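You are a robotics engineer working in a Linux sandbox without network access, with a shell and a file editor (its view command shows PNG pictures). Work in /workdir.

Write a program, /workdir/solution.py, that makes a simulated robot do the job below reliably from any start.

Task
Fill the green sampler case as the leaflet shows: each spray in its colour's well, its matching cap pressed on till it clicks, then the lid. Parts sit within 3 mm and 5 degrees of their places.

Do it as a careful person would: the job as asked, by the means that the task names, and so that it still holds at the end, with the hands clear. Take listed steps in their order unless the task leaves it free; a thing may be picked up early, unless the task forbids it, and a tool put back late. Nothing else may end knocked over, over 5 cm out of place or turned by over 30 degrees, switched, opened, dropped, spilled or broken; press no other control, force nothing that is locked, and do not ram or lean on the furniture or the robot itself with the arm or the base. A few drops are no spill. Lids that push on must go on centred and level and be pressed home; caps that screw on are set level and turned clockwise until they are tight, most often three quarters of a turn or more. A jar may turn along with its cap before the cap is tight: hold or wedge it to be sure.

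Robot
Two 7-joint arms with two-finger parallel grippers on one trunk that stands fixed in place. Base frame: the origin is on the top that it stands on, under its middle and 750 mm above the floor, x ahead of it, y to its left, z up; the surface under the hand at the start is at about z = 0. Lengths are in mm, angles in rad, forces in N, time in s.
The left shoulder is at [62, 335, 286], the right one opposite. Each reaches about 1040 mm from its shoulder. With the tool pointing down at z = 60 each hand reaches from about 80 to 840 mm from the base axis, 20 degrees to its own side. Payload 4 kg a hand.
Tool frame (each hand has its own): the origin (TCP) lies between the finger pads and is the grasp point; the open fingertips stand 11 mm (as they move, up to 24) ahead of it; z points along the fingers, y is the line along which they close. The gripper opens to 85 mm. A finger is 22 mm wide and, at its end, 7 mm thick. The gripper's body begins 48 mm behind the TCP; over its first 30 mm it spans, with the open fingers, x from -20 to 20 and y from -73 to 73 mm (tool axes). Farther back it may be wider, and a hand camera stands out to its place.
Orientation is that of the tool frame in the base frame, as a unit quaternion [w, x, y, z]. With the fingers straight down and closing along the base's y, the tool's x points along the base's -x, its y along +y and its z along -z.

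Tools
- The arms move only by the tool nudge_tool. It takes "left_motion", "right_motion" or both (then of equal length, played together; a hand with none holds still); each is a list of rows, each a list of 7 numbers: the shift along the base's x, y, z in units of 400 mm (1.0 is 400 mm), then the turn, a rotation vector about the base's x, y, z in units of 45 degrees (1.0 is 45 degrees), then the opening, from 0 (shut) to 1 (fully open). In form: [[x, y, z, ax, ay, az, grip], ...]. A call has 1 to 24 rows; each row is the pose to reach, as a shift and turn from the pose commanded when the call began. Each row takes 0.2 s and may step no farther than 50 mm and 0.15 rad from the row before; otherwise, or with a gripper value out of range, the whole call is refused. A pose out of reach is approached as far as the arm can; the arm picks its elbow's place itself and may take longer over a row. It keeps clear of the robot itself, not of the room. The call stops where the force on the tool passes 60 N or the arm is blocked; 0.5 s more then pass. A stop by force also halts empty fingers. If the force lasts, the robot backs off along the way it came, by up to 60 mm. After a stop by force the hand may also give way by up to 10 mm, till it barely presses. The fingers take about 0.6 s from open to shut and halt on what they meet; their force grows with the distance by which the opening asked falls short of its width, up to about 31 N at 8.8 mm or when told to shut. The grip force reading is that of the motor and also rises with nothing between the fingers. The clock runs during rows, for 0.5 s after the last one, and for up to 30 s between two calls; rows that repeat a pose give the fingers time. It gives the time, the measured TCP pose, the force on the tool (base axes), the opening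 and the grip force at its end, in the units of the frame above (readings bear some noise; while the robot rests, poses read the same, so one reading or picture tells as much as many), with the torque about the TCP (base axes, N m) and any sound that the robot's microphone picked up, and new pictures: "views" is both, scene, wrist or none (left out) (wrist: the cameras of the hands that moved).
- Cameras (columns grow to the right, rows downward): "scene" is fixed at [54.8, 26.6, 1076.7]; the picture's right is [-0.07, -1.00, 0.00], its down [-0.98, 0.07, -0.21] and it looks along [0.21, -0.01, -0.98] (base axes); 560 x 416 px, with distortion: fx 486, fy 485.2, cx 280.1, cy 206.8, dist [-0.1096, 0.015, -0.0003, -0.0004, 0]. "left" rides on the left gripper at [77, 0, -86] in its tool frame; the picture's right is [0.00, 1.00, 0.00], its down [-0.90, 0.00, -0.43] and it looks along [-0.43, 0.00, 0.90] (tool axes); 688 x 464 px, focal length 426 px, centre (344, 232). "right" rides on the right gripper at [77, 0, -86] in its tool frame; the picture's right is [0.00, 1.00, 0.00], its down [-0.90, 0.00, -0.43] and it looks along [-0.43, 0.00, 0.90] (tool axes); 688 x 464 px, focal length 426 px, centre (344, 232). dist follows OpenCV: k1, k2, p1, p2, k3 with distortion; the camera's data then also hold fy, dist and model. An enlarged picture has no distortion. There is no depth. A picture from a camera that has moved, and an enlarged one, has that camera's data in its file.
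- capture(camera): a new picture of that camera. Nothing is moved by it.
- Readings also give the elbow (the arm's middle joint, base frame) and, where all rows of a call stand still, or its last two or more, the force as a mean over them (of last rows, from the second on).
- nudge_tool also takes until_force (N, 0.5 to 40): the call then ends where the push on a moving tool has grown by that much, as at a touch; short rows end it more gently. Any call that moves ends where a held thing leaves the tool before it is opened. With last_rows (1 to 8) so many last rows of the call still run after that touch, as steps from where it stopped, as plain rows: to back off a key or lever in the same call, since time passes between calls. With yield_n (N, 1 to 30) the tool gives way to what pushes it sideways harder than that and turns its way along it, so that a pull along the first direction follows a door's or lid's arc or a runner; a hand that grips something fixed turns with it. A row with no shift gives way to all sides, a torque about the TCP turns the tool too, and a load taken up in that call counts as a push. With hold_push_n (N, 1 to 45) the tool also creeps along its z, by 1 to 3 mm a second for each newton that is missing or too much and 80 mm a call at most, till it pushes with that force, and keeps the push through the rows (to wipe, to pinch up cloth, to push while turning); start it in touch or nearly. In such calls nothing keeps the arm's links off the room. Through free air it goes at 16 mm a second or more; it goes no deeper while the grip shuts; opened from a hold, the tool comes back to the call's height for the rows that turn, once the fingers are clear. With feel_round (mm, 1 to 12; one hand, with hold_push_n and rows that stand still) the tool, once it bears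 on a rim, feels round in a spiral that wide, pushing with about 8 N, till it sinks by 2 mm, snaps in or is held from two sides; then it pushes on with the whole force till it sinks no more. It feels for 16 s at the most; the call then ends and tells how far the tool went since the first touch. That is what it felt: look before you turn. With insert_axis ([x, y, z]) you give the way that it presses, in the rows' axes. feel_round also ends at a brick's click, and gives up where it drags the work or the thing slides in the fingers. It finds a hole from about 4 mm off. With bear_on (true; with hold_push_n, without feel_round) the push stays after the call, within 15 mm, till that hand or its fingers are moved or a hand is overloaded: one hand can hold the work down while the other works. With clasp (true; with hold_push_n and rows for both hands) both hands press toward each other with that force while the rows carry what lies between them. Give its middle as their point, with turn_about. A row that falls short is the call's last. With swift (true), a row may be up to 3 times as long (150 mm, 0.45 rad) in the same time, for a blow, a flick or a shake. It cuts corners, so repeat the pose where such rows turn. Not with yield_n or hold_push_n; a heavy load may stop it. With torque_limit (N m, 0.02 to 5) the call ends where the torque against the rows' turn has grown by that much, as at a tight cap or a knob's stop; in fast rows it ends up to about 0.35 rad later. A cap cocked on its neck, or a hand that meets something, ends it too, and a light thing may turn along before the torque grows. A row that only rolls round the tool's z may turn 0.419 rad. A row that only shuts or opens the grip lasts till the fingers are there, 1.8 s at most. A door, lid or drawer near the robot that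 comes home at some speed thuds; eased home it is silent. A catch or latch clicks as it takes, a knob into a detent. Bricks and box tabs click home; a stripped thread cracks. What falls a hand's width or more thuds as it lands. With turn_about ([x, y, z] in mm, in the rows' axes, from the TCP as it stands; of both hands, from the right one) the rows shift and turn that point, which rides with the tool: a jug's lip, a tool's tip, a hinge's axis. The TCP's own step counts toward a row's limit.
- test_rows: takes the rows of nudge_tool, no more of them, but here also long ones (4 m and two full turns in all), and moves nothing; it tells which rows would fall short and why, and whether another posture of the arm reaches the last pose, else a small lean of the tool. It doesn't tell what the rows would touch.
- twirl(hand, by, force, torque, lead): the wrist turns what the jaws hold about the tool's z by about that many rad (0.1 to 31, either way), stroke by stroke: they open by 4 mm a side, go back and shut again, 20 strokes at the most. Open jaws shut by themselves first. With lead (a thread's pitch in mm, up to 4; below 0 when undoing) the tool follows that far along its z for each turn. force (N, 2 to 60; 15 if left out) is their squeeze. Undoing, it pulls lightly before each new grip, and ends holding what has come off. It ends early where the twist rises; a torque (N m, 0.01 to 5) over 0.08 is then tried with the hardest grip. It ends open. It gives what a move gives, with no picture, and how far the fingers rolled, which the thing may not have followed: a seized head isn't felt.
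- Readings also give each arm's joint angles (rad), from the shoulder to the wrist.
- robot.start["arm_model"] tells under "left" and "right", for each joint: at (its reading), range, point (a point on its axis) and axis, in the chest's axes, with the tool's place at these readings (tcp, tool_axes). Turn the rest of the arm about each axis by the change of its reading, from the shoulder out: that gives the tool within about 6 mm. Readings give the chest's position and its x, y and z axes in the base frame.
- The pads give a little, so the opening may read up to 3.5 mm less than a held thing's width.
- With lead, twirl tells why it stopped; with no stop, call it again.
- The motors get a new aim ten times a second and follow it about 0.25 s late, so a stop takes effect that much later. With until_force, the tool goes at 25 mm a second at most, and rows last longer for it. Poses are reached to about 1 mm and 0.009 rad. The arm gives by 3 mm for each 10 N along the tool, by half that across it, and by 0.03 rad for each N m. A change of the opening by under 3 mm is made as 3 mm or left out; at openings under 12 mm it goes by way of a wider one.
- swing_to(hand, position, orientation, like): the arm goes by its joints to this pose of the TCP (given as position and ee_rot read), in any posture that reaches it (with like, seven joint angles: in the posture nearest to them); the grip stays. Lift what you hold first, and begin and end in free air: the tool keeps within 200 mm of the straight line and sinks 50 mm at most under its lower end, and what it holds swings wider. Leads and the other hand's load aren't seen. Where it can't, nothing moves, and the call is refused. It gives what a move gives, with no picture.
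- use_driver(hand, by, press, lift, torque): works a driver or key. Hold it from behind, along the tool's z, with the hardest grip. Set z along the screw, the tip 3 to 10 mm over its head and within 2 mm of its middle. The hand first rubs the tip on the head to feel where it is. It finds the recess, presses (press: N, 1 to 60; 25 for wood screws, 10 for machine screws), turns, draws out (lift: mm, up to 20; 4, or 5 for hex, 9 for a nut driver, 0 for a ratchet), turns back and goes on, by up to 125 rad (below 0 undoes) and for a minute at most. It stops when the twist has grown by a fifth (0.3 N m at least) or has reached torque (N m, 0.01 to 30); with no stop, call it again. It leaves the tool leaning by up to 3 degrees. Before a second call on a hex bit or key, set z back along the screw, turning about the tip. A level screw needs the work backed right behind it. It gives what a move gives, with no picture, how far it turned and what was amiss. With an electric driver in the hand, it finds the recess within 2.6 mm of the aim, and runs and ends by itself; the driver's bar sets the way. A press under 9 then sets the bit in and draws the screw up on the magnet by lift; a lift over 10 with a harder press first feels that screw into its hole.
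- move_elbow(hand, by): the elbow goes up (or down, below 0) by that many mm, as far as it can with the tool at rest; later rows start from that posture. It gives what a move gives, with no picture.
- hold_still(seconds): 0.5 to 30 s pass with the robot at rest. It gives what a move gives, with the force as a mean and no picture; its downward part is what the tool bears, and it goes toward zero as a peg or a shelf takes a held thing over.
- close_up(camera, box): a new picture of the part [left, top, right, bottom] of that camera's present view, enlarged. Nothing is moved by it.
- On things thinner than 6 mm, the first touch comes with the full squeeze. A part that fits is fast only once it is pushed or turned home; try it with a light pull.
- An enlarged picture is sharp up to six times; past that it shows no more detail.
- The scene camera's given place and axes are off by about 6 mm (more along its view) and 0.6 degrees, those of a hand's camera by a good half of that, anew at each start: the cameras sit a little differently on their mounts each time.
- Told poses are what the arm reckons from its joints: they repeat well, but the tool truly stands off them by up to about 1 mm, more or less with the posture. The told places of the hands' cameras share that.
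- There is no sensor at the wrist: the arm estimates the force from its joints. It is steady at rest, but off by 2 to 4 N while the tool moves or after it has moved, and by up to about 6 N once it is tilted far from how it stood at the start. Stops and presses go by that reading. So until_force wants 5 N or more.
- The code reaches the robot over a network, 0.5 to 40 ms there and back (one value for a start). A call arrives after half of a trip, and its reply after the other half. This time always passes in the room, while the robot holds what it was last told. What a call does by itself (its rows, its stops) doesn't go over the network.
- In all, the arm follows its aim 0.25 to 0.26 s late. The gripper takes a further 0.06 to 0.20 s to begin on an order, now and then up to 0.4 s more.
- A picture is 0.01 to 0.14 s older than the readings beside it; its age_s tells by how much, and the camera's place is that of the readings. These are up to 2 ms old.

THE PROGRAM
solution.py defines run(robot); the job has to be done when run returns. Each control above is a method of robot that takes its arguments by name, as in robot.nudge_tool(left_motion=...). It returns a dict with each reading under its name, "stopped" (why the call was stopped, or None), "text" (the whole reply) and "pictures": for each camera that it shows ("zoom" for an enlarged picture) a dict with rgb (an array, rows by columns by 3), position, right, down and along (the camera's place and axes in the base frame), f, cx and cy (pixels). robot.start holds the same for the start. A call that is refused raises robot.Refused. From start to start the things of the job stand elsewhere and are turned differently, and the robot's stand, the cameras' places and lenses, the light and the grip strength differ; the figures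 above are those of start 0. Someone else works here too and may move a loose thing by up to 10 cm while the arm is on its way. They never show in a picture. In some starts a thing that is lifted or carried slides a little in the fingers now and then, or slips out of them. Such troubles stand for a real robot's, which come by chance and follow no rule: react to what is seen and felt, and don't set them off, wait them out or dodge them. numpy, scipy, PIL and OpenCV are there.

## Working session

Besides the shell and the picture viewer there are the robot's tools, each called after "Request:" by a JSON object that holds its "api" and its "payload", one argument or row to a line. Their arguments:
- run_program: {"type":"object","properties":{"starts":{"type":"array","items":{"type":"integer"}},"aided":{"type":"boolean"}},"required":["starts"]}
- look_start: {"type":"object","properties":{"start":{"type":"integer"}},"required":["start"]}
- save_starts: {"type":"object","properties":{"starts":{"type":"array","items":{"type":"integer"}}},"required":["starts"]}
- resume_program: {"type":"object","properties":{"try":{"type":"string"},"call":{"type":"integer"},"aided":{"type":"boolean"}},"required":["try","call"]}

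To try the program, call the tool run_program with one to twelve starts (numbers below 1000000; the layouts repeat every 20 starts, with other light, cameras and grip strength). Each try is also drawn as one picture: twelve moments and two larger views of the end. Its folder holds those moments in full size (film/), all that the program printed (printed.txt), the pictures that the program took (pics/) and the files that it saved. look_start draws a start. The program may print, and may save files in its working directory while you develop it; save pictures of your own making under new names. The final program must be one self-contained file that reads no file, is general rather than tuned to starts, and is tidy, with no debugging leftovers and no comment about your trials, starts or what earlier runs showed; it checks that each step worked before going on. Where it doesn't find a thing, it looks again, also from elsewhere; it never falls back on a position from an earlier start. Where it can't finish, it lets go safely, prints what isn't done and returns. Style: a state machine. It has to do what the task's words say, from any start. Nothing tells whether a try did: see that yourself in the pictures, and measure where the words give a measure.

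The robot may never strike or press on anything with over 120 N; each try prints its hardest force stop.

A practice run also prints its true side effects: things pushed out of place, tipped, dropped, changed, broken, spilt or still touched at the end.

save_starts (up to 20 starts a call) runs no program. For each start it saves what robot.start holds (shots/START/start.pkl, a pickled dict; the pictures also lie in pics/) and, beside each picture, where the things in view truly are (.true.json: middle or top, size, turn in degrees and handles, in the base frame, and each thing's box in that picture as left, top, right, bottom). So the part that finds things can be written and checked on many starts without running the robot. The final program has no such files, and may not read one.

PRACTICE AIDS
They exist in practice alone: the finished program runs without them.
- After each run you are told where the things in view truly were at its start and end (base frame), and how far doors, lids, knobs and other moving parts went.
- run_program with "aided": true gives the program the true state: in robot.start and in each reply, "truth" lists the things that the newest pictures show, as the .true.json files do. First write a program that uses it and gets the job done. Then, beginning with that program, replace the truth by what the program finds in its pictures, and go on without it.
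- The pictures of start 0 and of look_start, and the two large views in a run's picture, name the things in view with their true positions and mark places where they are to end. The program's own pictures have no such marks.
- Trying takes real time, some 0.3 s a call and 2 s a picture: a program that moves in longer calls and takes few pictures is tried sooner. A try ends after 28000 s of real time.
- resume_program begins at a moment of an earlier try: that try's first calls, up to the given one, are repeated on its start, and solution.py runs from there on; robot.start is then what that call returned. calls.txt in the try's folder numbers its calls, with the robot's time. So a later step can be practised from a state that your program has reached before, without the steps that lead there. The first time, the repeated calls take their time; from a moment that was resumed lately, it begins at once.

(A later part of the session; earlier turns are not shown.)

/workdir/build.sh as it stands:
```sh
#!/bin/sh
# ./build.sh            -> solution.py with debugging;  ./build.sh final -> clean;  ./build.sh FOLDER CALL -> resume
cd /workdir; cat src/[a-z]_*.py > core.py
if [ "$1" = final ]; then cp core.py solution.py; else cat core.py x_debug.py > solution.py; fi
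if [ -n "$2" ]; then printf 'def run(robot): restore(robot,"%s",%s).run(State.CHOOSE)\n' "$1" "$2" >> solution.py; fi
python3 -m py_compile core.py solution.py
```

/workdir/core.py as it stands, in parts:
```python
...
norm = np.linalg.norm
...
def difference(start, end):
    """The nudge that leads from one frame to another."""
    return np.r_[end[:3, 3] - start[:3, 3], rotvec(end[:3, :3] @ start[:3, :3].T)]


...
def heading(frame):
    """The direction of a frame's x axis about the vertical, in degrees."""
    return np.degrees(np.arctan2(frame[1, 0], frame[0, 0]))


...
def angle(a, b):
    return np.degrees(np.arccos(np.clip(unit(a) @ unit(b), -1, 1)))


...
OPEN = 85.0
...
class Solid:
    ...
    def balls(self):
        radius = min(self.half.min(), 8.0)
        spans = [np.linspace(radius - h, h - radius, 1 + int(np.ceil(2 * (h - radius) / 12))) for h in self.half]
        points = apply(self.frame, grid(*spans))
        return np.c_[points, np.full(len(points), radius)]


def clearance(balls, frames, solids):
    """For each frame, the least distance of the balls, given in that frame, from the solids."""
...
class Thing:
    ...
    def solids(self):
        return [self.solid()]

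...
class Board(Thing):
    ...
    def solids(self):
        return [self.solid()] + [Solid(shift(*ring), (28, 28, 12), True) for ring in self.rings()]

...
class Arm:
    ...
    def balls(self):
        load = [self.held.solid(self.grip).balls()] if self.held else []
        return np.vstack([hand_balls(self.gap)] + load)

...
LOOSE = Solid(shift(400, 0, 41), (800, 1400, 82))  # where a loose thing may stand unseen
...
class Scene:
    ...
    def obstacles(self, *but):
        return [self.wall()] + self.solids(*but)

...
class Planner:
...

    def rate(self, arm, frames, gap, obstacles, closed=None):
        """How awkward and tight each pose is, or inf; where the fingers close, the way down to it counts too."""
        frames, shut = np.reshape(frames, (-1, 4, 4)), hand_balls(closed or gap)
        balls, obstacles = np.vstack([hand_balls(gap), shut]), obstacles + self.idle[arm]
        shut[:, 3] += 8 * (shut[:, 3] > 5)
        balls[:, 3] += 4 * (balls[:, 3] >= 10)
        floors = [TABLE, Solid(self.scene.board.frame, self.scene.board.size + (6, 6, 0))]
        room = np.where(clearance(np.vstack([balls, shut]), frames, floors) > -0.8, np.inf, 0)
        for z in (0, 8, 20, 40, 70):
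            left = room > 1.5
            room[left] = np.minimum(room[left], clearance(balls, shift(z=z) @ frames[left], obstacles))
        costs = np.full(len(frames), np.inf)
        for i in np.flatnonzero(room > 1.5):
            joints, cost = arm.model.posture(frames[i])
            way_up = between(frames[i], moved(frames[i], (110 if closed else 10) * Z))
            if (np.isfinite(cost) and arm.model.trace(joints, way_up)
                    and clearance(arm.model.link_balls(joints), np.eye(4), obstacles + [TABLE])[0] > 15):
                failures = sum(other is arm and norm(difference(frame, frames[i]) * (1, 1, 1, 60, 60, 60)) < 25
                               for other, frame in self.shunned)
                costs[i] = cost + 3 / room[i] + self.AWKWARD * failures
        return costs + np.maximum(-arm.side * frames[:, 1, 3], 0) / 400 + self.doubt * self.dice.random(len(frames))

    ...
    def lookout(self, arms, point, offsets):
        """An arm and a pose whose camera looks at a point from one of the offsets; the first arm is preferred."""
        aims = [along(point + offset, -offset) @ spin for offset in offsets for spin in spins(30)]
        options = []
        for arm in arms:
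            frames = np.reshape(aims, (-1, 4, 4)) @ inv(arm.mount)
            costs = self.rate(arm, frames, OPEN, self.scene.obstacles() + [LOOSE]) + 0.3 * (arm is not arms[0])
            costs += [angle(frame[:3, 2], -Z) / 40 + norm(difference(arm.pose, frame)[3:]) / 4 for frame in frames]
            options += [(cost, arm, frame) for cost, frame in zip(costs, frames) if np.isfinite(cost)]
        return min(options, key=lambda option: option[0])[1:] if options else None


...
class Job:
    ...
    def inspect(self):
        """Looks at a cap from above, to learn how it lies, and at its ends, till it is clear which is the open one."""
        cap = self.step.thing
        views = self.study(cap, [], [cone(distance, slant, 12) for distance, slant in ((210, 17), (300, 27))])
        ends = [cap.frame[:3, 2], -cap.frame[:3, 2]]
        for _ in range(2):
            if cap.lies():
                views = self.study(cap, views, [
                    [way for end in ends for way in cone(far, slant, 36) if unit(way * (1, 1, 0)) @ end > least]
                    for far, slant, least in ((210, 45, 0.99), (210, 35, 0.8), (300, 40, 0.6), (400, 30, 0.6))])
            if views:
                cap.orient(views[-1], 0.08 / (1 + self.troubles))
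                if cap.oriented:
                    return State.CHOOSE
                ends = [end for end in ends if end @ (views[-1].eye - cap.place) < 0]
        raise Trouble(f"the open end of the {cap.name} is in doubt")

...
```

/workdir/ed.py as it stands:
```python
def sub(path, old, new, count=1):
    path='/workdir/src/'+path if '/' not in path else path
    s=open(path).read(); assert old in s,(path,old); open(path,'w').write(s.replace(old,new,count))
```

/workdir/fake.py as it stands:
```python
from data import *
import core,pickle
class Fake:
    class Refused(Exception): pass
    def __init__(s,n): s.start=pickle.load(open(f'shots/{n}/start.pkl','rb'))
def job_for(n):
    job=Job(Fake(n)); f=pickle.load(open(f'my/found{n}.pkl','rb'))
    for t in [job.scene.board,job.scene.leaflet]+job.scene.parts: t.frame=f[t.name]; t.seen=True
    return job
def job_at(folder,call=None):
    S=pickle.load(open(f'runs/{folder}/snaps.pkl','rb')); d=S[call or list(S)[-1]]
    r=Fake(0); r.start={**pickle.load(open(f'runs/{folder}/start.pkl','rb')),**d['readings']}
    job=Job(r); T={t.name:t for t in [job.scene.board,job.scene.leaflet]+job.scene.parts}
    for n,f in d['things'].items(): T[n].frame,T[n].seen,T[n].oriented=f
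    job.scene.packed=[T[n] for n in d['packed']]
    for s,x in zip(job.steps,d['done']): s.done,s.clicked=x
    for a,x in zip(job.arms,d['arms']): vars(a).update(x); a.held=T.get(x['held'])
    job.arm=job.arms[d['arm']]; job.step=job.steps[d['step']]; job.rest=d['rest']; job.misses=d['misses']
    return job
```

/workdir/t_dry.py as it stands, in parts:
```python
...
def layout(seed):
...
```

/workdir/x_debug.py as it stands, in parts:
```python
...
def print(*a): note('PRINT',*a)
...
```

```bash
cd /workdir && python3 - <<'EOF'
from ed import sub
sub('h_plan.py','''            costs = self.rate(arm, frames, OPEN, self.scene.obstacles() + [LOOSE]) + 0.3 * (arm is not arms[0])
            costs += [angle(frame[:3, 2], -Z) / 40 + norm(difference(arm.pose, frame)[3:]) / 4 for frame in frames]
            options += [(cost, arm, frame) for cost, frame in zip(costs, frames) if np.isfinite(cost)]
''','''            frames = frames[clearance(arm.balls(), frames, self.scene.obstacles()) > 10]
            costs = self.rate(arm, frames, arm.gap, self.scene.obstacles() + [LOOSE]) + 0.3 * (arm is not arms[0])
            costs += [angle(frame[:3, 2], -Z) / 40 + norm(difference(arm.pose, frame)[3:]) / 4 for frame in frames]
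            options += [(cost, arm, frame) for cost, frame in zip(costs, frames)
                        if np.isfinite(cost) and not self.failures(arm, frame)]
''')
sub('h_plan.py','''                failures = sum(other is arm and norm(difference(frame, frames[i]) * (1, 1, 1, 60, 60, 60)) < 25
                               for other, frame in self.shunned)
                costs[i] = cost + 3 / room[i] + self.AWKWARD * failures
''','''                costs[i] = cost + 3 / room[i] + self.AWKWARD * self.failures(arm, frames[i])
''')
sub('h_plan.py','''    def rate(self, arm,''','''    def failures(self, arm, frame):
        """How often a pose like this one has led to trouble."""
        return sum(other is arm and norm(difference(tried, frame) * (1, 1, 1, 60, 60, 60)) < 25
                   for other, tried in self.shunned)

    def rate(self, arm,''')
sub('i_job.py','((210, 17), (300, 27))','((220, 17), (300, 27))')
sub('i_job.py','((210, 45, 0.99), (210, 35, 0.8), (300','((230, 45, 0.99), (230, 35, 0.8), (300')
EOF
cat src/[a-z]_*.py > core.py; (timeout 550 python3 t_sweep.py 0 24 2 > my/sw0.txt 2>&1 & timeout 550 python3 t_sweep.py 1 24 2 > my/sw1.txt 2>&1; wait); cat my/sw0.txt my/sw1.txt
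P=runs/061_start163/pics; python3 mont.py my/m163.png 4 0.45 $P/414_zoom.png $P/417_zoom.png $P/420_zoom.png $P/423_zoom.png $P/430_left.png $P/434_right.png $P/436_zoom.png $P/439_zoom.png $P/446_zoom.png $P/449_zoom.png $P/455_zoom.png $P/457_zoom.png $P/488_zoom.png $P/491_zoom.png $P/494_right.png $P/498_right.png  $P/502_zoom.png $P/504_zoom.png $P/507_right.png $P/511_right.png; sed -n 372,472p runs/061_start163/calls.txt | awk '{printf "%s:%s:%s ",$1,$2,substr($4,1,5)}'
```

```text
{'220/17': 60, 'other arm': 27, '230/45': 53}
13 18 FAIL 16s ['yellow cap: no hand can take the yellow cap.', 'yellow cap: no hand can take the yellow cap.', 'yellow cap: no hand can take the yellow cap.', 'yellow cap: no hand can take the yellow cap.']
17 15 ok 33s ['pink cap: the left arm finds no free way.']
{'220/17': 55, 'other arm': 30, '230/45': 50, '300/27': 1, '230/35': 1, '330/0': 1}
372:722.6:nudge 373:722.6:close 374:728.8:nudge 375:733.5:nudge 376:733.5:close 377:741.9:nudge 378:745.6:nudge 379:745.6:close 380:746.9:nudge 381:751.2:nudge 382:751.2:close 383:752.4:nudge 384:753.5:nudge 385:755.0:nudge 386:756.1:nudge 387:757.5:nudge 388:757.5:captu 389:763.1:nudge 390:764.1:nudge 391:767.2:nudge 392:767.2:captu 393:772.2:nudge 394:772.2:close 395:778.5:nudge 396:780.8:nudge 397:780.8:close 398:789.5:nudge 399:790.9:nudge 400:792.9:swing 401:795.5:swing 402:797.5:nudge 403:797.5:close 404:798.7:nudge 405:803.0:nudge 406:803.0:close 407:804.0:nudge 408:804.9:nudge 409:805.9:nudge 410:807.0:nudge 411:809.3:nudge 412:809.3:close 413:813.4:nudge 414:813.4:close 415:817.4:nudge 416:819.7:nudge 417:820.6:nudge 418:822.7:nudge 419:822.7:close 420:826.5:nudge 421:826.5:close 422:827.8:nudge 423:832.1:nudge 424:832.1:close 425:833.3:nudge 426:834.2:nudge 427:836.6:nudge 428:836.6:close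 429:842.1:nudge 430:843.8:nudge 431:843.8:close 432:846.0:nudge 433:846.0:close 434:848.2:nudge 435:849.3:nudge 436:849.3:close 437:850.5:nudge 438:851.4:nudge 439:856.5:nudge 440:859.4:nudge 441:860.2:nudge 442:862.4:nudge 443:864.0:nudge 444:864.0:close 445:869.4:nudge 446:874.2:nudge 447:874.2:close 448:875.4:nudge 449:878.1:nudge 450:878.1:captu 451:879.1:nudge 452:880.6:nudge 453:882.9:nudge 454:882.9:captu 455:888.5:nudge 456:889.2:nudge 457:889.2:close 458:892.0:nudge 459:892.0:close 460:894.2:nudge 461:897.4:nudge 462:897.4:captu 463:902.8:nudge 464:907.3:nudge 465:909.5:nudge 466:909.5:captu 467:910.5:nudge 468:912.0:nudge 469:912.0:captu 470:913.0:nudge 471:919.2:swing 472:920.8:nudge 
```

View /workdir/my/m163.png

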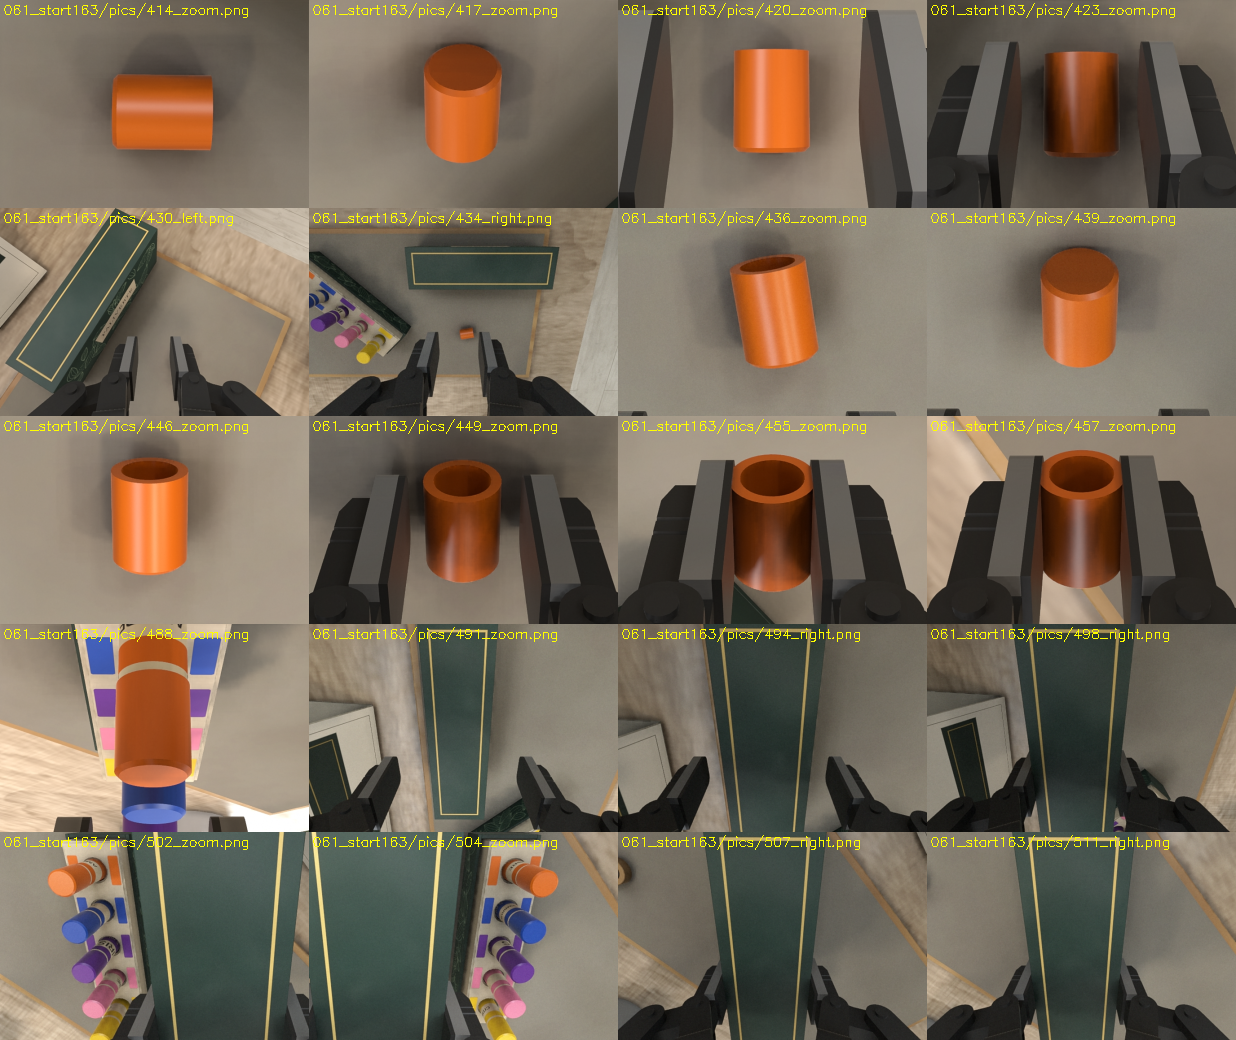

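```bash
cd /workdir && cat > t_one.py <<'EOF'
from t_dry import *
n,J=layout(int(sys.argv[1])); sc=J.scene
for t in [sc.board,sc.leaflet]+sc.parts: print(t.name,t.place,round(heading(t.frame)),t.frame[:3,2]*10)
print([ (s.frame[:3,3],s.half) for s in sc.board.solids()])
EOF
python3 t_one.py 13; (timeout 560 python3 t_sweep.py 24 64 2 > my/sw0.txt 2>&1 & timeout 560 python3 t_sweep.py 25 64 2 > my/sw1.txt 2>&1; wait); cat my/sw0.txt my/sw1.txt
```

```text
board [330.  50.   4.] -90 [-0. -0. 10.]
leaflet [525.  59.   0.] 3 [-0.  0. 10.]
lid [ 414. -152.   44.] 89 [ 0.  0. 10.]
case [370.  89.  25.] -86 [ 0.  0. 10.]
insert [397. 336.  32.] -150 [ 0.  0. 10.]
yellow spray [272. 207.  44.] 3 [ 0.  0. 10.]
pink spray [272. 351.  44.] 6 [ 0. -0. 10.]
purple spray [273. 159.  44.] 0 [ 0.  0. 10.]
blue spray [273. 303.  44.] -6 [ 0. -0. 10.]
orange spray [272. 255.  44.] -6 [ 0.  0. 10.]
yellow cap [324. 127.  18.] 100 [-2. 10.  0.]
pink cap [358. -61.  18.] -138 [-7. -7.  0.]
purple cap [ 177. -137.    8.] -65 [ 4. -9.  0.]
blue cap [318.  94.  20.] 38 [  0.  -0. -10.]
orange cap [ 449. -260.   18.] -84 [  1. -10.   0.]
[(array([330.,  50.,   4.]), array([340., 132.,   4.])), (array([273., 158.,  15.]), array([14., 14.,  6.])), (array([272., 206.,  15.]), array([14., 14.,  6.])), (array([272., 254.,  15.]), array([14., 14.,  6.])), (array([272., 302.,  15.]), array([14., 14.,  6.])), (array([272., 350.,  15.]), array([14., 14.,  6.]))]
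24 7 ok 28s ['purple cap: the left arm finds no free way.']
58 9 ok 42s ['pink cap: the right arm finds no free way.']
60 3 ok 35s ["blue cap: a pose is out of the left arm's reach."]
{'220/17': 100, 'other arm': 51, '230/35': 5, '230/45': 85}
57 1 ok 37s ['purple cap: the left arm finds no free way.']
{'220/17': 99, 'other arm': 52, '230/45': 88, '230/35': 3, '300/27': 1}
```

```bash
cd /workdir && ./build.sh final && cp solution.py my/solution_063.py && md5sum solution.py && awk 'length>120' solution.py | wc -l && diff my/solution_060.py solution.py
```

```text
732c568ddacdada9942f1b82d6149985  solution.py
0
1629a1630,1634
>     def failures(self, arm, frame):
>         """How often a pose like this one has led to trouble."""
>         return sum(other is arm and norm(difference(tried, frame) * (1, 1, 1, 60, 60, 60)) < 25
>                    for other, tried in self.shunned)
> 
1647,1649c1652
<                 failures = sum(other is arm and norm(difference(frame, frames[i]) * (1, 1, 1, 60, 60, 60)) < 25
<                                for other, frame in self.shunned)
<                 costs[i] = cost + 3 / room[i] + self.AWKWARD * failures
---
>                 costs[i] = cost + 3 / room[i] + self.AWKWARD * self.failures(arm, frames[i])
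1722c1725,1726
<             costs = self.rate(arm, frames, OPEN, self.scene.obstacles() + [LOOSE]) + 0.3 * (arm is not arms[0])
---
>             frames = frames[clearance(arm.balls(), frames, self.scene.obstacles()) > 10]
>             costs = self.rate(arm, frames, arm.gap, self.scene.obstacles() + [LOOSE]) + 0.3 * (arm is not arms[0])
1724c1728,1729
<             options += [(cost, arm, frame) for cost, frame in zip(costs, frames) if np.isfinite(cost)]
---
>             options += [(cost, arm, frame) for cost, frame in zip(costs, frames)
>                         if np.isfinite(cost) and not self.failures(arm, frame)]
1935c1940
<         views = self.study(cap, [], [cone(distance, slant, 12) for distance, slant in ((210, 17), (300, 27))])
---
>         views = self.study(cap, [], [cone(distance, slant, 12) for distance, slant in ((220, 17), (300, 27))])
1941c1946
<                     for far, slant, least in ((210, 45, 0.99), (210, 35, 0.8), (300, 40, 0.6), (400, 30, 0.6))])
---
>                     for far, slant, least in ((230, 45, 0.99), (230, 35, 0.8), (300, 40, 0.6), (400, 30, 0.6))])
```

Request:
{"api": "run_program", "payload": {
  "starts": [186,167,168,169,170,171,172,173,174,175,176,177]
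}}

```text
start 186: the program ran to its end; ended at 823 s after 436 calls; force stops 0; side effects: none; picture: runs/063_start186/film.png
truly, at the start (base frame, mm): sampler case middle [378.0, 52.0, 25.0], turned 93.0 degrees; foam insert middle [406.0, 319.0, 32.0], turned 99.0 degrees; sampler lid middle [384.0, -212.0, 44.0], turned -94.0 degrees; yellow sample spray middle [271.0, 160.0, 44.0], turned -89.0 degrees; pink sample spray middle [269.0, 304.0, 44.0], turned -89.0 degrees; purple sample spray middle [272.0, 112.0, 44.0], turned -89.0 degrees; blue sample spray middle [270.0, 256.0, 44.0], turned -89.0 degrees; orange sample spray middle [270.0, 208.0, 44.0], turned -89.0 degrees; yellow spray cap middle [182.0, -126.0, 8.0], turned -163.0 degrees; pink spray cap middle [326.0, -379.0, 8.0], turned -13.0 degrees; purple spray cap middle [452.0, -319.0, 18.0], turned 90.0 degrees; blue spray cap middle [264.0, -263.0, 18.0], turned -40.0 degrees; orange spray cap middle [391.0, -347.0, 8.0], turned -123.0 degrees; sampler leaflet middle [593.0, 89.0, 133.0], turned -88.0 degrees; sampler kit board middle [332.0, 5.0, 11.0], turned -89.0 degrees
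truly, at the end (base frame, mm): sampler case middle [375.0, 63.0, 25.0], turned 94.0 degrees; foam insert middle [374.0, 64.0, 35.0], turned 94.0 degrees; sampler lid middle [374.0, 64.0, 76.0], turned 94.0 degrees; yellow sample spray middle [378.0, 1.0, 67.0], turned 81.0 degrees; pink sample spray middle [376.0, 32.0, 67.0], turned -41.0 degrees; purple sample spray middle [374.0, 64.0, 67.0], turned 161.0 degrees; blue sample spray middle [371.0, 96.0, 67.0], turned -13.0 degrees; orange sample spray middle [370.0, 128.0, 67.0], turned 26.0 degrees; yellow spray cap middle [378.0, 1.0, 95.0], turned -12.0 degrees; pink spray cap middle [376.0, 32.0, 95.0], turned -102.0 degrees; purple spray cap middle [374.0, 64.0, 95.0], turned 119.0 degrees; blue spray cap middle [371.0, 96.0, 95.0], turned 109.0 degrees; orange spray cap middle [370.0, 128.0, 95.0], turned 148.0 degrees
Trouble: the yellow cap is not where it was.
The sampler case is filled and closed.

start 167: the program ran to its end; ended at 738 s after 397 calls; force stops 0; side effects: none; picture: runs/063_start167/film.png
truly, at the start (base frame, mm): sampler case middle [310.0, 35.0, 25.0], turned -163.0 degrees; foam insert middle [388.0, 332.0, 32.0], turned -3.0 degrees; sampler lid middle [388.0, -180.0, 44.0], turned -94.0 degrees; yellow sample spray middle [272.0, 219.0, 44.0], turned -94.0 degrees; pink sample spray middle [281.0, 362.0, 44.0], turned -94.0 degrees; purple sample spray middle [269.0, 171.0, 44.0], turned -94.0 degrees; blue sample spray middle [278.0, 314.0, 44.0], turned -94.0 degrees; orange sample spray middle [275.0, 267.0, 44.0], turned -94.0 degrees; yellow spray cap middle [218.0, 173.0, 18.0], turned -147.0 degrees; pink spray cap middle [225.0, -316.0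, 9.0], turned -115.0 degrees; purple spray cap middle [283.0, -257.0, 18.0], turned -179.0 degrees; blue spray cap middle [208.0, -244.0, 18.0], turned 169.0 degrees; orange spray cap middle [191.0, -56.0, 18.0], turned 85.0 degrees; sampler kit board middle [320.0, 59.0, 11.0], turned -94.0 degrees; sampler leaflet middle [608.0, 46.0, 133.0], turned -88.0 degrees
truly, at the end (base frame, mm): sampler case middle [316.0, 40.0, 25.0], turned -163.0 degrees; foam insert middle [317.0, 41.0, 35.0], turned 17.0 degrees; sampler lid middle [317.0, 41.0, 76.0], turned 17.0 degrees; yellow sample spray middle [255.0, 23.0, 67.0], turned 152.0 degrees; pink sample spray middle [287.0, 33.0, 67.0], turned -93.0 degrees; purple sample spray middle [317.0, 42.0, 67.0], turned 4.0 degrees; blue sample spray middle [348.0, 51.0, 67.0], turned -84.0 degrees; orange sample spray middle [379.0, 59.0, 67.0], turned -57.0 degrees; yellow spray cap middle [255.0, 23.0, 95.0], turned -158.0 degrees; pink spray cap middle [287.0, 33.0, 95.0], turned 18.0 degrees; purple spray cap middle [317.0, 42.0, 95.0], turned 31.0 degrees; blue spray cap middle [348.0, 51.0, 95.0], turned -89.0 degrees; orange spray cap middle [379.0, 59.0, 95.0], turned 62.0 degrees
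Trouble: the right arm stopped short (stopped in row 6 (right hand): the held thing left the tool; the commanded pose is now the measured one).
The sampler case is filled and closed.

start 168: the program ran to its end; ended at 808 s after 441 calls; force stops 0; side effects: none; picture: runs/063_start168/film.png
truly, at the start (base frame, mm): sampler case middle [318.0, -37.0, 25.0], turned 77.0 degrees; foam insert middle [322.0, 292.0, 32.0], turned 142.0 degrees; sampler lid middle [361.0, -236.0, 44.0], turned -90.0 degrees; yellow sample spray middle [220.0, 155.0, 44.0], turned -90.0 degrees; pink sample spray middle [219.0, 299.0, 44.0], turned -90.0 degrees; purple sample spray middle [220.0, 107.0, 44.0], turned -90.0 degrees; blue sample spray middle [219.0, 251.0, 44.0], turned -90.0 degrees; orange sample spray middle [220.0, 203.0, 44.0], turned -90.0 degrees; yellow spray cap middle [300.0, 136.0, 18.0], turned -162.0 degrees; pink spray cap middle [273.0, -279.0, 18.0], turned -12.0 degrees; purple spray cap middle [125.0, -289.0, 11.0], turned -156.0 degrees; blue spray cap middle [182.0, -270.0, 18.0], turned 58.0 degrees; orange spray cap middle [198.0, -149.0, 18.0], turned 165.0 degrees; sampler leaflet middle [559.0, -61.0, 133.0], turned -84.0 degrees; sampler kit board middle [278.0, -1.0, 11.0], turned -90.0 degrees
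truly, at the end (base frame, mm): sampler case middle [325.0, -35.0, 25.0], turned 77.0 degrees; foam insert middle [325.0, -36.0, 35.0], turned 77.0 degrees; sampler lid middle [324.0, -36.0, 76.0], turned -103.0 degrees; yellow sample spray middle [311.0, -99.0, 67.0], turned 152.0 degrees; pink sample spray middle [318.0, -67.0, 67.0], turned 51.0 degrees; purple sample spray middle [325.0, -37.0, 67.0], turned 152.0 degrees; blue sample spray middle [333.0, -5.0, 67.0], turned -96.0 degrees; orange sample spray middle [340.0, 27.0, 67.0], turned 166.0 degrees; yellow spray cap middle [311.0, -99.0, 95.0], turned -148.0 degrees; pink spray cap middle [318.0, -67.0, 95.0], turned 62.0 degrees; purple spray cap middle [325.0, -37.0, 95.0], turned -118.0 degrees; blue spray cap middle [333.0, -5.0, 95.0], turned 93.0 degrees; orange spray cap middle [340.0, 27.0, 95.0], turned 151.0 degrees
The sampler case is filled and closed.

start 169: the program ran to its end; ended at 799 s after 437 calls; force stops 0; side effects: none; picture: runs/063_start169/film.png
truly, at the start (base frame, mm): sampler case middle [349.0, 71.0, 25.0], turned 17.0 degrees; foam insert middle [417.0, 360.0, 32.0], turned -165.0 degrees; sampler lid middle [441.0, -132.0, 44.0], turned -93.0 degrees; yellow sample spray middle [274.0, 206.0, 44.0], turned -90.0 degrees; pink sample spray middle [274.0, 350.0, 44.0], turned -90.0 degrees; purple sample spray middle [274.0, 158.0, 44.0], turned -90.0 degrees; blue sample spray middle [274.0, 302.0, 44.0], turned -90.0 degrees; orange sample spray middle [274.0, 254.0, 44.0], turned -90.0 degrees; yellow spray cap middle [345.0, -107.0, 17.0], turned 20.0 degrees; pink spray cap middle [177.0, -250.0, 9.0], turned 145.0 degrees;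 purple spray cap middle [329.0, -285.0, 18.0], turned 88.0 degrees; blue spray cap middle [207.0, -317.0, 9.0], turned -98.0 degrees; orange spray cap middle [205.0, -169.0, 17.0], turned -40.0 degrees; sampler leaflet middle [599.0, 81.0, 133.0], turned -95.0 degrees; sampler kit board middle [331.0, 50.0, 11.0], turned -90.0 degrees
truly, at the end (base frame, mm): sampler case middle [356.0, 74.0, 25.0], turned 17.0 degrees; foam insert middle [356.0, 75.0, 35.0], turned 17.0 degrees; sampler lid middle [357.0, 75.0, 76.0], turned 17.0 degrees; yellow sample spray middle [295.0, 57.0, 67.0], turned -98.0 degrees; pink sample spray middle [326.0, 67.0, 67.0], turned -97.0 degrees; purple sample spray middle [356.0, 75.0, 67.0], turned 43.0 degrees; blue sample spray middle [387.0, 84.0, 67.0], turned -89.0 degrees; orange sample spray middle [418.0, 93.0, 67.0], turned -53.0 degrees; yellow spray cap middle [295.0, 57.0, 95.0], turned -91.0 degrees; pink spray cap middle [326.0, 67.0, 95.0], turned 3.0 degrees; purple spray cap middle [356.0, 75.0, 95.0], turned 18.0 degrees; blue spray cap middle [387.0, 84.0, 95.0], turned -12.0 degrees; orange spray cap middle [418.0, 93.0, 95.0], turned 36.0 degrees
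Trouble: the right arm's swing stopped short (stopped (right hand): the held thing left the tool; the commanded pose is now the measured one).
Trouble: the yellow cap did not go home.
The sampler case is filled and closed.

start 170: the program ran to its end; ended at 855 s after 455 calls; force stops 0; side effects: none; picture: runs/063_start170/film.png
truly, at the start (base frame, mm): sampler case middle [252.0, 52.0, 25.0], turned 128.0 degrees; foam insert middle [423.0, 191.0, 32.0], turned 109.0 degrees; sampler lid middle [407.0, -166.0, 44.0], turned -91.0 degrees; yellow sample spray middle [275.0, 228.0, 44.0], turned -91.0 degrees; pink sample spray middle [277.0, 372.0, 44.0], turned -91.0 degrees; purple sample spray middle [274.0, 180.0, 44.0], turned -91.0 degrees; blue sample spray middle [277.0, 324.0, 44.0], turned -91.0 degrees; orange sample spray middle [276.0, 276.0, 44.0], turned -91.0 degrees; yellow spray cap middle [239.0, -142.0, 18.0], turned 18.0 degrees; pink spray cap middle [224.0, -102.0, 18.0], turned -119.0 degrees; purple spray cap middle [308.0, -64.0, 18.0], turned -72.0 degrees; blue spray cap middle [338.0, -235.0, 18.0], turned 9.0 degrees; orange spray cap middle [307.0, -181.0, 18.0], turned 51.0 degrees; sampler leaflet middle [622.0, -43.0, 133.0], turned -92.0 degrees; sampler kit board middle [329.0, 71.0, 11.0], turned -91.0 degrees
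truly, at the end (base frame, mm): sampler case middle [256.0, 54.0, 25.0], turned 127.0 degrees; foam insert middle [257.0, 53.0, 35.0], turned 127.0 degrees; sampler lid middle [258.0, 53.0, 76.0], turned -53.0 degrees; yellow sample spray middle [296.0, 2.0, 67.0], turned 86.0 degrees; pink sample spray middle [276.0, 28.0, 67.0], turned -42.0 degrees; purple sample spray middle [257.0, 54.0, 67.0], turned -6.0 degrees; blue sample spray middle [238.0, 80.0, 67.0], turned -161.0 degrees; orange sample spray middle [219.0, 106.0, 67.0], turned 53.0 degrees; yellow spray cap middle [296.0, 2.0, 95.0], turned -39.0 degrees; pink spray cap middle [276.0, 28.0, 95.0], turned 112.0 degrees; purple spray cap middle [257.0, 54.0, 95.0], turned 141.0 degrees; blue spray cap middle [238.0, 80.0, 95.0], turned 152.0 degrees; orange spray cap middle [219.0, 106.0, 95.0], turned 161.0 degrees
The sampler case is filled and closed.

start 171: the program ran to its end; ended at 927 s after 478 calls; force stops 0; side effects: none; picture: runs/063_start171/film.png
truly, at the start (base frame, mm): sampler case middle [317.0, -2.0, 25.0], turned -56.0 degrees; foam insert middle [324.0, 225.0, 32.0], turned 132.0 degrees; sampler lid middle [335.0, -222.0, 44.0], turned 16.0 degrees; yellow sample spray middle [223.0, 156.0, 44.0], turned -90.0 degrees; pink sample spray middle [223.0, 300.0, 44.0], turned -90.0 degrees; purple sample spray middle [223.0, 108.0, 44.0], turned -90.0 degrees; blue sample spray middle [223.0, 252.0, 44.0], turned -90.0 degrees; orange sample spray middle [223.0, 204.0, 44.0], turned -90.0 degrees; yellow spray cap middle [216.0, -316.0, 18.0], turned 74.0 degrees; pink spray cap middle [186.0, -264.0, 18.0], turned 59.0 degrees; purple spray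 cap middle [426.0, -297.0, 11.0], turned 12.0 degrees; blue spray cap middle [322.0, -359.0, 9.0], turned -59.0 degrees; orange spray cap middle [221.0, -116.0, 18.0], turned 82.0 degrees; sampler leaflet middle [551.0, -89.0, 133.0], turned -90.0 degrees; sampler kit board middle [281.0, 0.0, 11.0], turned -90.0 degrees
truly, at the end (base frame, mm): sampler case middle [320.0, 2.0, 25.0], turned -56.0 degrees; foam insert middle [321.0, 2.0, 35.0], turned 124.0 degrees; sampler lid middle [321.0, 1.0, 76.0], turned 124.0 degrees; yellow sample spray middle [357.0, -52.0, 67.0], turned 92.0 degrees; pink sample spray middle [339.0, -24.0, 67.0], turned 82.0 degrees; purple sample spray middle [321.0, 2.0, 67.0], turned -146.0 degrees; blue sample spray middle [303.0, 29.0, 67.0], turned -50.0 degrees; orange sample spray middle [286.0, 56.0, 67.0], turned 87.0 degrees; yellow spray cap middle [357.0, -52.0, 95.0], turned -41.0 degrees; pink spray cap middle [339.0, -24.0, 95.0], turned 139.0 degrees; purple spray cap middle [321.0, 2.0, 95.0], turned -11.0 degrees; blue spray cap middle [303.0, 29.0, 95.0], turned 109.0 degrees; orange spray cap middle [286.0, 56.0, 95.0], turned 149.0 degrees
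The sampler case is filled and closed.

start 172: the program ran to its end; ended at 920 s after 500 calls; force stops 0; side effects: none; picture: runs/063_start172/film.png
truly, at the start (base frame, mm): sampler case middle [363.0, 16.0, 25.0], turned -96.0 degrees; foam insert middle [405.0, 352.0, 32.0], turned -14.0 degrees; sampler lid middle [404.0, -193.0, 44.0], turned -91.0 degrees; yellow sample spray middle [272.0, 201.0, 44.0], turned -91.0 degrees; pink sample spray middle [275.0, 345.0, 44.0], turned -91.0 degrees; purple sample spray middle [271.0, 153.0, 44.0], turned -91.0 degrees; blue sample spray middle [274.0, 297.0, 44.0], turned -91.0 degrees; orange sample spray middle [273.0, 249.0, 44.0], turned -91.0 degrees; yellow spray cap middle [305.0, 159.0, 18.0], turned 91.0 degrees; pink spray cap middle [242.0, -333.0, 9.0], turned 46.0 degrees; purple spray cap middle [334.0, -281.0, 18.0], turned 64.0 degrees; blue spray cap middle [476.0, -281.0, 9.0], turned -51.0 degrees; orange spray cap middle [170.0, -265.0, 8.0], turned 139.0 degrees; sampler leaflet middle [626.0, 88.0, 133.0], turned -92.0 degrees; sampler kit board middle [326.0, 44.0, 11.0], turned -91.0 degrees
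truly, at the end (base frame, mm): sampler case middle [361.0, 18.0, 25.0], turned -96.0 degrees; foam insert middle [361.0, 19.0, 35.0], turned -96.0 degrees; sampler lid middle [361.0, 19.0, 76.0], turned 84.0 degrees; yellow sample spray middle [368.0, 83.0, 67.0], turned -3.0 degrees; pink sample spray middle [364.0, 50.0, 67.0], turned 154.0 degrees; purple sample spray middle [361.0, 18.0, 67.0], turned -92.0 degrees; blue sample spray middle [357.0, -12.0, 67.0], turned 162.0 degrees; orange sample spray middle [354.0, -45.0, 67.0], turned -170.0 degrees; yellow spray cap middle [368.0, 83.0, 95.0], turned 6.0 degrees; pink spray cap middle [364.0, 50.0, 95.0], turned -39.0 degrees; purple spray cap middle [361.0, 18.0, 95.0], turned -60.0 degrees; blue spray cap middle [357.0, -12.0, 95.0], turned 112.0 degrees; orange spray cap middle [354.0, -45.0, 95.0], turned -1.0 degrees
Trouble: the yellow cap is not where it was.
Trouble: the yellow cap is not where it was.
Trouble: the purple cap is not where it was.
The sampler case is filled and closed.

start 173: the program ran to its end; ended at 921 s after 475 calls; force stops 0; side effects: none; picture: runs/063_start173/film.png
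truly, at the start (base frame, mm): sampler case middle [368.0, 20.0, 25.0], turned 177.0 degrees; foam insert middle [397.0, 360.0, 32.0], turned -116.0 degrees; sampler lid middle [415.0, -188.0, 44.0], turned -88.0 degrees; yellow sample spray middle [262.0, 199.0, 44.0], turned -88.0 degrees; pink sample spray middle [257.0, 343.0, 44.0], turned -88.0 degrees; purple sample spray middle [264.0, 151.0, 44.0], turned -88.0 degrees; blue sample spray middle [259.0, 295.0, 44.0], turned -88.0 degrees; orange sample spray middle [261.0, 247.0, 44.0], turned -88.0 degrees; yellow spray cap middle [324.0, -246.0, 18.0], turned -54.0 degrees; pink spray cap middle [278.0, -309.0, 9.0], turned -13.0 degrees; purple spray cap middle [224.0, 173.0, 18.0], turned -60.0 degrees; blue spray cap middle [345.0, -150.0, 18.0], turned -131.0 degrees; sampler leaflet middle [600.0, 107.0, 133.0], turned -93.0 degrees; sampler kit board middle [325.0, 45.0, 11.0], turned -88.0 degrees
truly, at the end (base frame, mm): sampler case middle [377.0, 21.0, 25.0], turned 177.0 degrees; foam insert middle [377.0, 22.0, 35.0], turned -3.0 degrees; sampler lid middle [377.0, 21.0, 76.0], turned -3.0 degrees; yellow sample spray middle [313.0, 25.0, 67.0], turned -48.0 degrees; pink sample spray middle [345.0, 23.0, 67.0], turned -135.0 degrees; purple sample spray middle [378.0, 21.0, 67.0], turned 5.0 degrees; blue sample spray middle [410.0, 20.0, 67.0], turned -92.0 degrees; orange sample spray middle [442.0, 18.0, 67.0], turned -90.0 degrees; yellow spray cap middle [313.0, 25.0, 95.0], turned 162.0 degrees; pink spray cap middle [345.0, 23.0, 95.0], turned 12.0 degrees; purple spray cap middle [378.0, 21.0, 95.0], turned 63.0 degrees; blue spray cap middle [410.0, 20.0, 95.0], turned 132.0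 degrees; orange spray cap middle [442.0, 18.0, 95.0], turned -25.0 degrees
Trouble: the blue spray did not go home.
Trouble: the yellow cap did not go home.
Trouble: the orange cap is not where it was.
The sampler case is filled and closed.

start 174: the program ran to its end; ended at 890 s after 459 calls; force stops 0; side effects: none; picture: runs/063_start174/film.png
truly, at the start (base frame, mm): sampler case middle [382.0, 42.0, 25.0], turned -132.0 degrees; foam insert middle [394.0, 206.0, 32.0], turned 144.0 degrees; sampler lid middle [405.0, -209.0, 44.0], turned -74.0 degrees; yellow sample spray middle [274.0, 200.0, 44.0], turned -90.0 degrees; pink sample spray middle [274.0, 344.0, 44.0], turned -90.0 degrees; purple sample spray middle [274.0, 152.0, 44.0], turned -90.0 degrees; blue sample spray middle [274.0, 296.0, 44.0], turned -90.0 degrees; orange sample spray middle [274.0, 248.0, 44.0], turned -90.0 degrees; yellow spray cap middle [250.0, -140.0, 18.0], turned -48.0 degrees; pink spray cap middle [233.0, -322.0, 9.0], turned 1.0 degrees; purple spray cap middle [186.0, -113.0, 11.0], turned 135.0 degrees; blue spray cap middle [185.0, -221.0, 8.0], turned 175.0 degrees; orange spray cap middle [318.0, -175.0, 18.0], turned 11.0 degrees; sampler leaflet middle [607.0, 32.0, 133.0], turned -87.0 degrees; sampler kit board middle [331.0, 44.0, 11.0], turned -90.0 degrees
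truly, at the end (base frame, mm): sampler case middle [385.0, 48.0, 25.0], turned -131.0 degrees; foam insert middle [385.0, 49.0, 35.0], turned 49.0 degrees; sampler lid middle [385.0, 49.0, 76.0], turned 49.0 degrees; yellow sample spray middle [343.0, 1.0, 67.0], turned -45.0 degrees; pink sample spray middle [365.0, 25.0, 67.0], turned -60.0 degrees; purple sample spray middle [386.0, 49.0, 67.0], turned 48.0 degrees; blue sample spray middle [407.0, 73.0, 67.0], turned -58.0 degrees; orange sample spray middle [429.0, 96.0, 67.0], turned -25.0 degrees; yellow spray cap middle [343.0, 1.0, 95.0], turned 153.0 degrees; pink spray cap middle [365.0, 25.0, 95.0], turned 64.0 degrees; purple spray cap middle [386.0, 49.0, 95.0], turned -26.0 degrees; blue spray cap middle [407.0, 73.0, 95.0], turned 33.0 degrees; orange spray cap middle [429.0, 96.0, 95.0], turned 83.0 degrees
Trouble: the purple cap is not where it was.
The sampler case is filled and closed.

start 175: the program ran to its end; ended at 870 s after 451 calls; force stops 0; side effects: none; picture: runs/063_start175/film.png
truly, at the start (base frame, mm): sampler case middle [223.0, 21.0, 25.0], turned 136.0 degrees; foam insert middle [351.0, 231.0, 32.0], turned 94.0 degrees; sampler lid middle [364.0, -205.0, 44.0], turned -91.0 degrees; yellow sample spray middle [229.0, 188.0, 44.0], turned -91.0 degrees; pink sample spray middle [231.0, 332.0, 44.0], turned -91.0 degrees; purple sample spray middle [229.0, 140.0, 44.0], turned -91.0 degrees; blue sample spray middle [231.0, 284.0, 44.0], turned -91.0 degrees; orange sample spray middle [230.0, 236.0, 44.0], turned -91.0 degrees; yellow spray cap middle [214.0, -168.0, 18.0], turned 20.0 degrees; pink spray cap middle [299.0, -303.0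, 18.0], turned 17.0 degrees; purple spray cap middle [257.0, -111.0, 18.0], turned 6.0 degrees; blue spray cap middle [173.0, -117.0, 18.0], turned -108.0 degrees; orange spray cap middle [125.0, -277.0, 11.0], turned 161.0 degrees; sampler leaflet middle [548.0, -16.0, 133.0], turned -90.0 degrees; sampler kit board middle [285.0, 31.0, 11.0], turned -91.0 degrees
truly, at the end (base frame, mm): sampler case middle [225.0, 26.0, 25.0], turned 136.0 degrees; foam insert middle [226.0, 26.0, 35.0], turned 136.0 degrees; sampler lid middle [226.0, 26.0, 76.0], turned -44.0 degrees; yellow sample spray middle [272.0, -19.0, 67.0], turned -135.0 degrees; pink sample spray middle [248.0, 3.0, 67.0], turned 118.0 degrees; purple sample spray middle [225.0, 25.0, 67.0], turned 178.0 degrees; blue sample spray middle [203.0, 47.0, 67.0], turned 98.0 degrees; orange sample spray middle [180.0, 71.0, 67.0], turned -149.0 degrees; yellow spray cap middle [272.0, -19.0, 95.0], turned -19.0 degrees; pink spray cap middle [248.0, 3.0, 95.0], turned 151.0 degrees; purple spray cap middle [225.0, 25.0, 95.0], turned 150.0 degrees; blue spray cap middle [203.0, 47.0, 95.0], turned 41.0 degrees; orange spray cap middle [180.0, 71.0, 95.0], turned -106.0 degrees
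The sampler case is filled and closed.

start 176: the program ran to its end; ended at 828 s after 445 calls; force stops 0; side effects: none; picture: runs/063_start176/film.png
truly, at the start (base frame, mm): sampler case middle [262.0, -9.0, 25.0], turned -15.0 degrees; foam insert middle [417.0, 302.0, 32.0], turned 93.0 degrees; sampler lid middle [414.0, -153.0, 44.0], turned 81.0 degrees; yellow sample spray middle [259.0, 202.0, 44.0], turned -91.0 degrees; pink sample spray middle [261.0, 346.0, 44.0], turned -91.0 degrees; purple sample spray middle [258.0, 154.0, 44.0], turned -91.0 degrees; blue sample spray middle [260.0, 298.0, 44.0], turned -91.0 degrees; orange sample spray middle [260.0, 250.0, 44.0], turned -91.0 degrees; yellow spray cap middle [334.0, 206.0, 18.0], turned -160.0 degrees; pink spray cap middle [301.0, -269.0, 18.0], turned 156.0 degrees; purple spray cap middle [287.0, -90.0, 18.0], turned 148.0 degrees; blue spray cap middle [228.0, -308.0, 9.0], turned 101.0 degrees; orange spray cap middle [359.0, -317.0, 9.0], turned -59.0 degrees; sampler leaflet middle [585.0, 76.0, 133.0], turned -86.0 degrees; sampler kit board middle [314.0, 45.0, 11.0], turned -91.0 degrees
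truly, at the end (base frame, mm): sampler case middle [267.0, -9.0, 25.0], turned -15.0 degrees; foam insert middle [268.0, -9.0, 35.0], turned -15.0 degrees; sampler lid middle [268.0, -8.0, 76.0], turned 165.0 degrees; yellow sample spray middle [206.0, 8.0, 67.0], turned 39.0 degrees; pink sample spray middle [238.0, -1.0, 67.0], turned -144.0 degrees; purple sample spray middle [268.0, -9.0, 67.0], turned -22.0 degrees; blue sample spray middle [299.0, -16.0, 67.0], turned -133.0 degrees; orange sample spray middle [330.0, -26.0, 67.0], turned -89.0 degrees; yellow spray cap middle [206.0, 8.0, 95.0], turned 69.0 degrees; pink spray cap middle [238.0, -1.0, 95.0], turned 0.0 degrees; purple spray cap middle [268.0, -9.0, 95.0], turned 0.0 degrees; blue spray cap middle [299.0, -16.0, 95.0], turned -16.0 degrees; orange spray cap middle [330.0, -26.0, 95.0], turned -111.0 degrees
Trouble: the orange cap did not go home.
The sampler case is filled and closed.

start 177: the program ran to its end; ended at 785 s after 431 calls; force stops 0; side effects: none; picture: runs/063_start177/film.png
truly, at the start (base frame, mm): sampler case middle [286.0, 78.0, 25.0], turned -24.0 degrees; foam insert middle [457.0, 355.0, 32.0], turned -141.0 degrees; sampler lid middle [480.0, -220.0, 43.0], turned -14.0 degrees; yellow sample spray middle [273.0, 206.0, 44.0], turned -90.0 degrees; pink sample spray middle [273.0, 350.0, 44.0], turned -90.0 degrees; purple sample spray middle [273.0, 158.0, 44.0], turned -90.0 degrees; blue sample spray middle [273.0, 302.0, 44.0], turned -90.0 degrees; orange sample spray middle [273.0, 254.0, 44.0], turned -90.0 degrees; yellow spray cap middle [363.0, -107.0, 18.0], turned 107.0 degrees; pink spray cap middle [447.0, -346.0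, 9.0], turned -27.0 degrees; purple spray cap middle [204.0, 192.0, 18.0], turned -148.0 degrees; blue spray cap middle [291.0, -311.0, 9.0], turned 173.0 degrees; orange spray cap middle [325.0, -207.0, 18.0], turned -72.0 degrees; sampler leaflet middle [594.0, 53.0, 133.0], turned -88.0 degrees; sampler kit board middle [331.0, 50.0, 11.0], turned -90.0 degrees
truly, at the end (base frame, mm): sampler case middle [281.0, 77.0, 25.0], turned -23.0 degrees; foam insert middle [280.0, 77.0, 35.0], turned 157.0 degrees; sampler lid middle [279.0, 77.0, 76.0], turned 157.0 degrees; yellow sample spray middle [338.0, 52.0, 67.0], turned 123.0 degrees; pink sample spray middle [309.0, 65.0, 67.0], turned 90.0 degrees; purple sample spray middle [280.0, 76.0, 67.0], turned -143.0 degrees; blue sample spray middle [250.0, 90.0, 67.0], turned 89.0 degrees; orange sample spray middle [221.0, 103.0, 67.0], turned -116.0 degrees; yellow spray cap middle [338.0, 52.0, 95.0], turned -37.0 degrees; pink spray cap middle [309.0, 65.0, 95.0], turned -145.0 degrees; purple spray cap middle [280.0, 76.0, 95.0], turned -108.0 degrees; blue spray cap middle [250.0, 90.0, 95.0], turned 160.0 degrees; orange spray cap middle [221.0, 103.0, 95.0], turned 162.0 degrees
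The sampler case is filled and closed.
```

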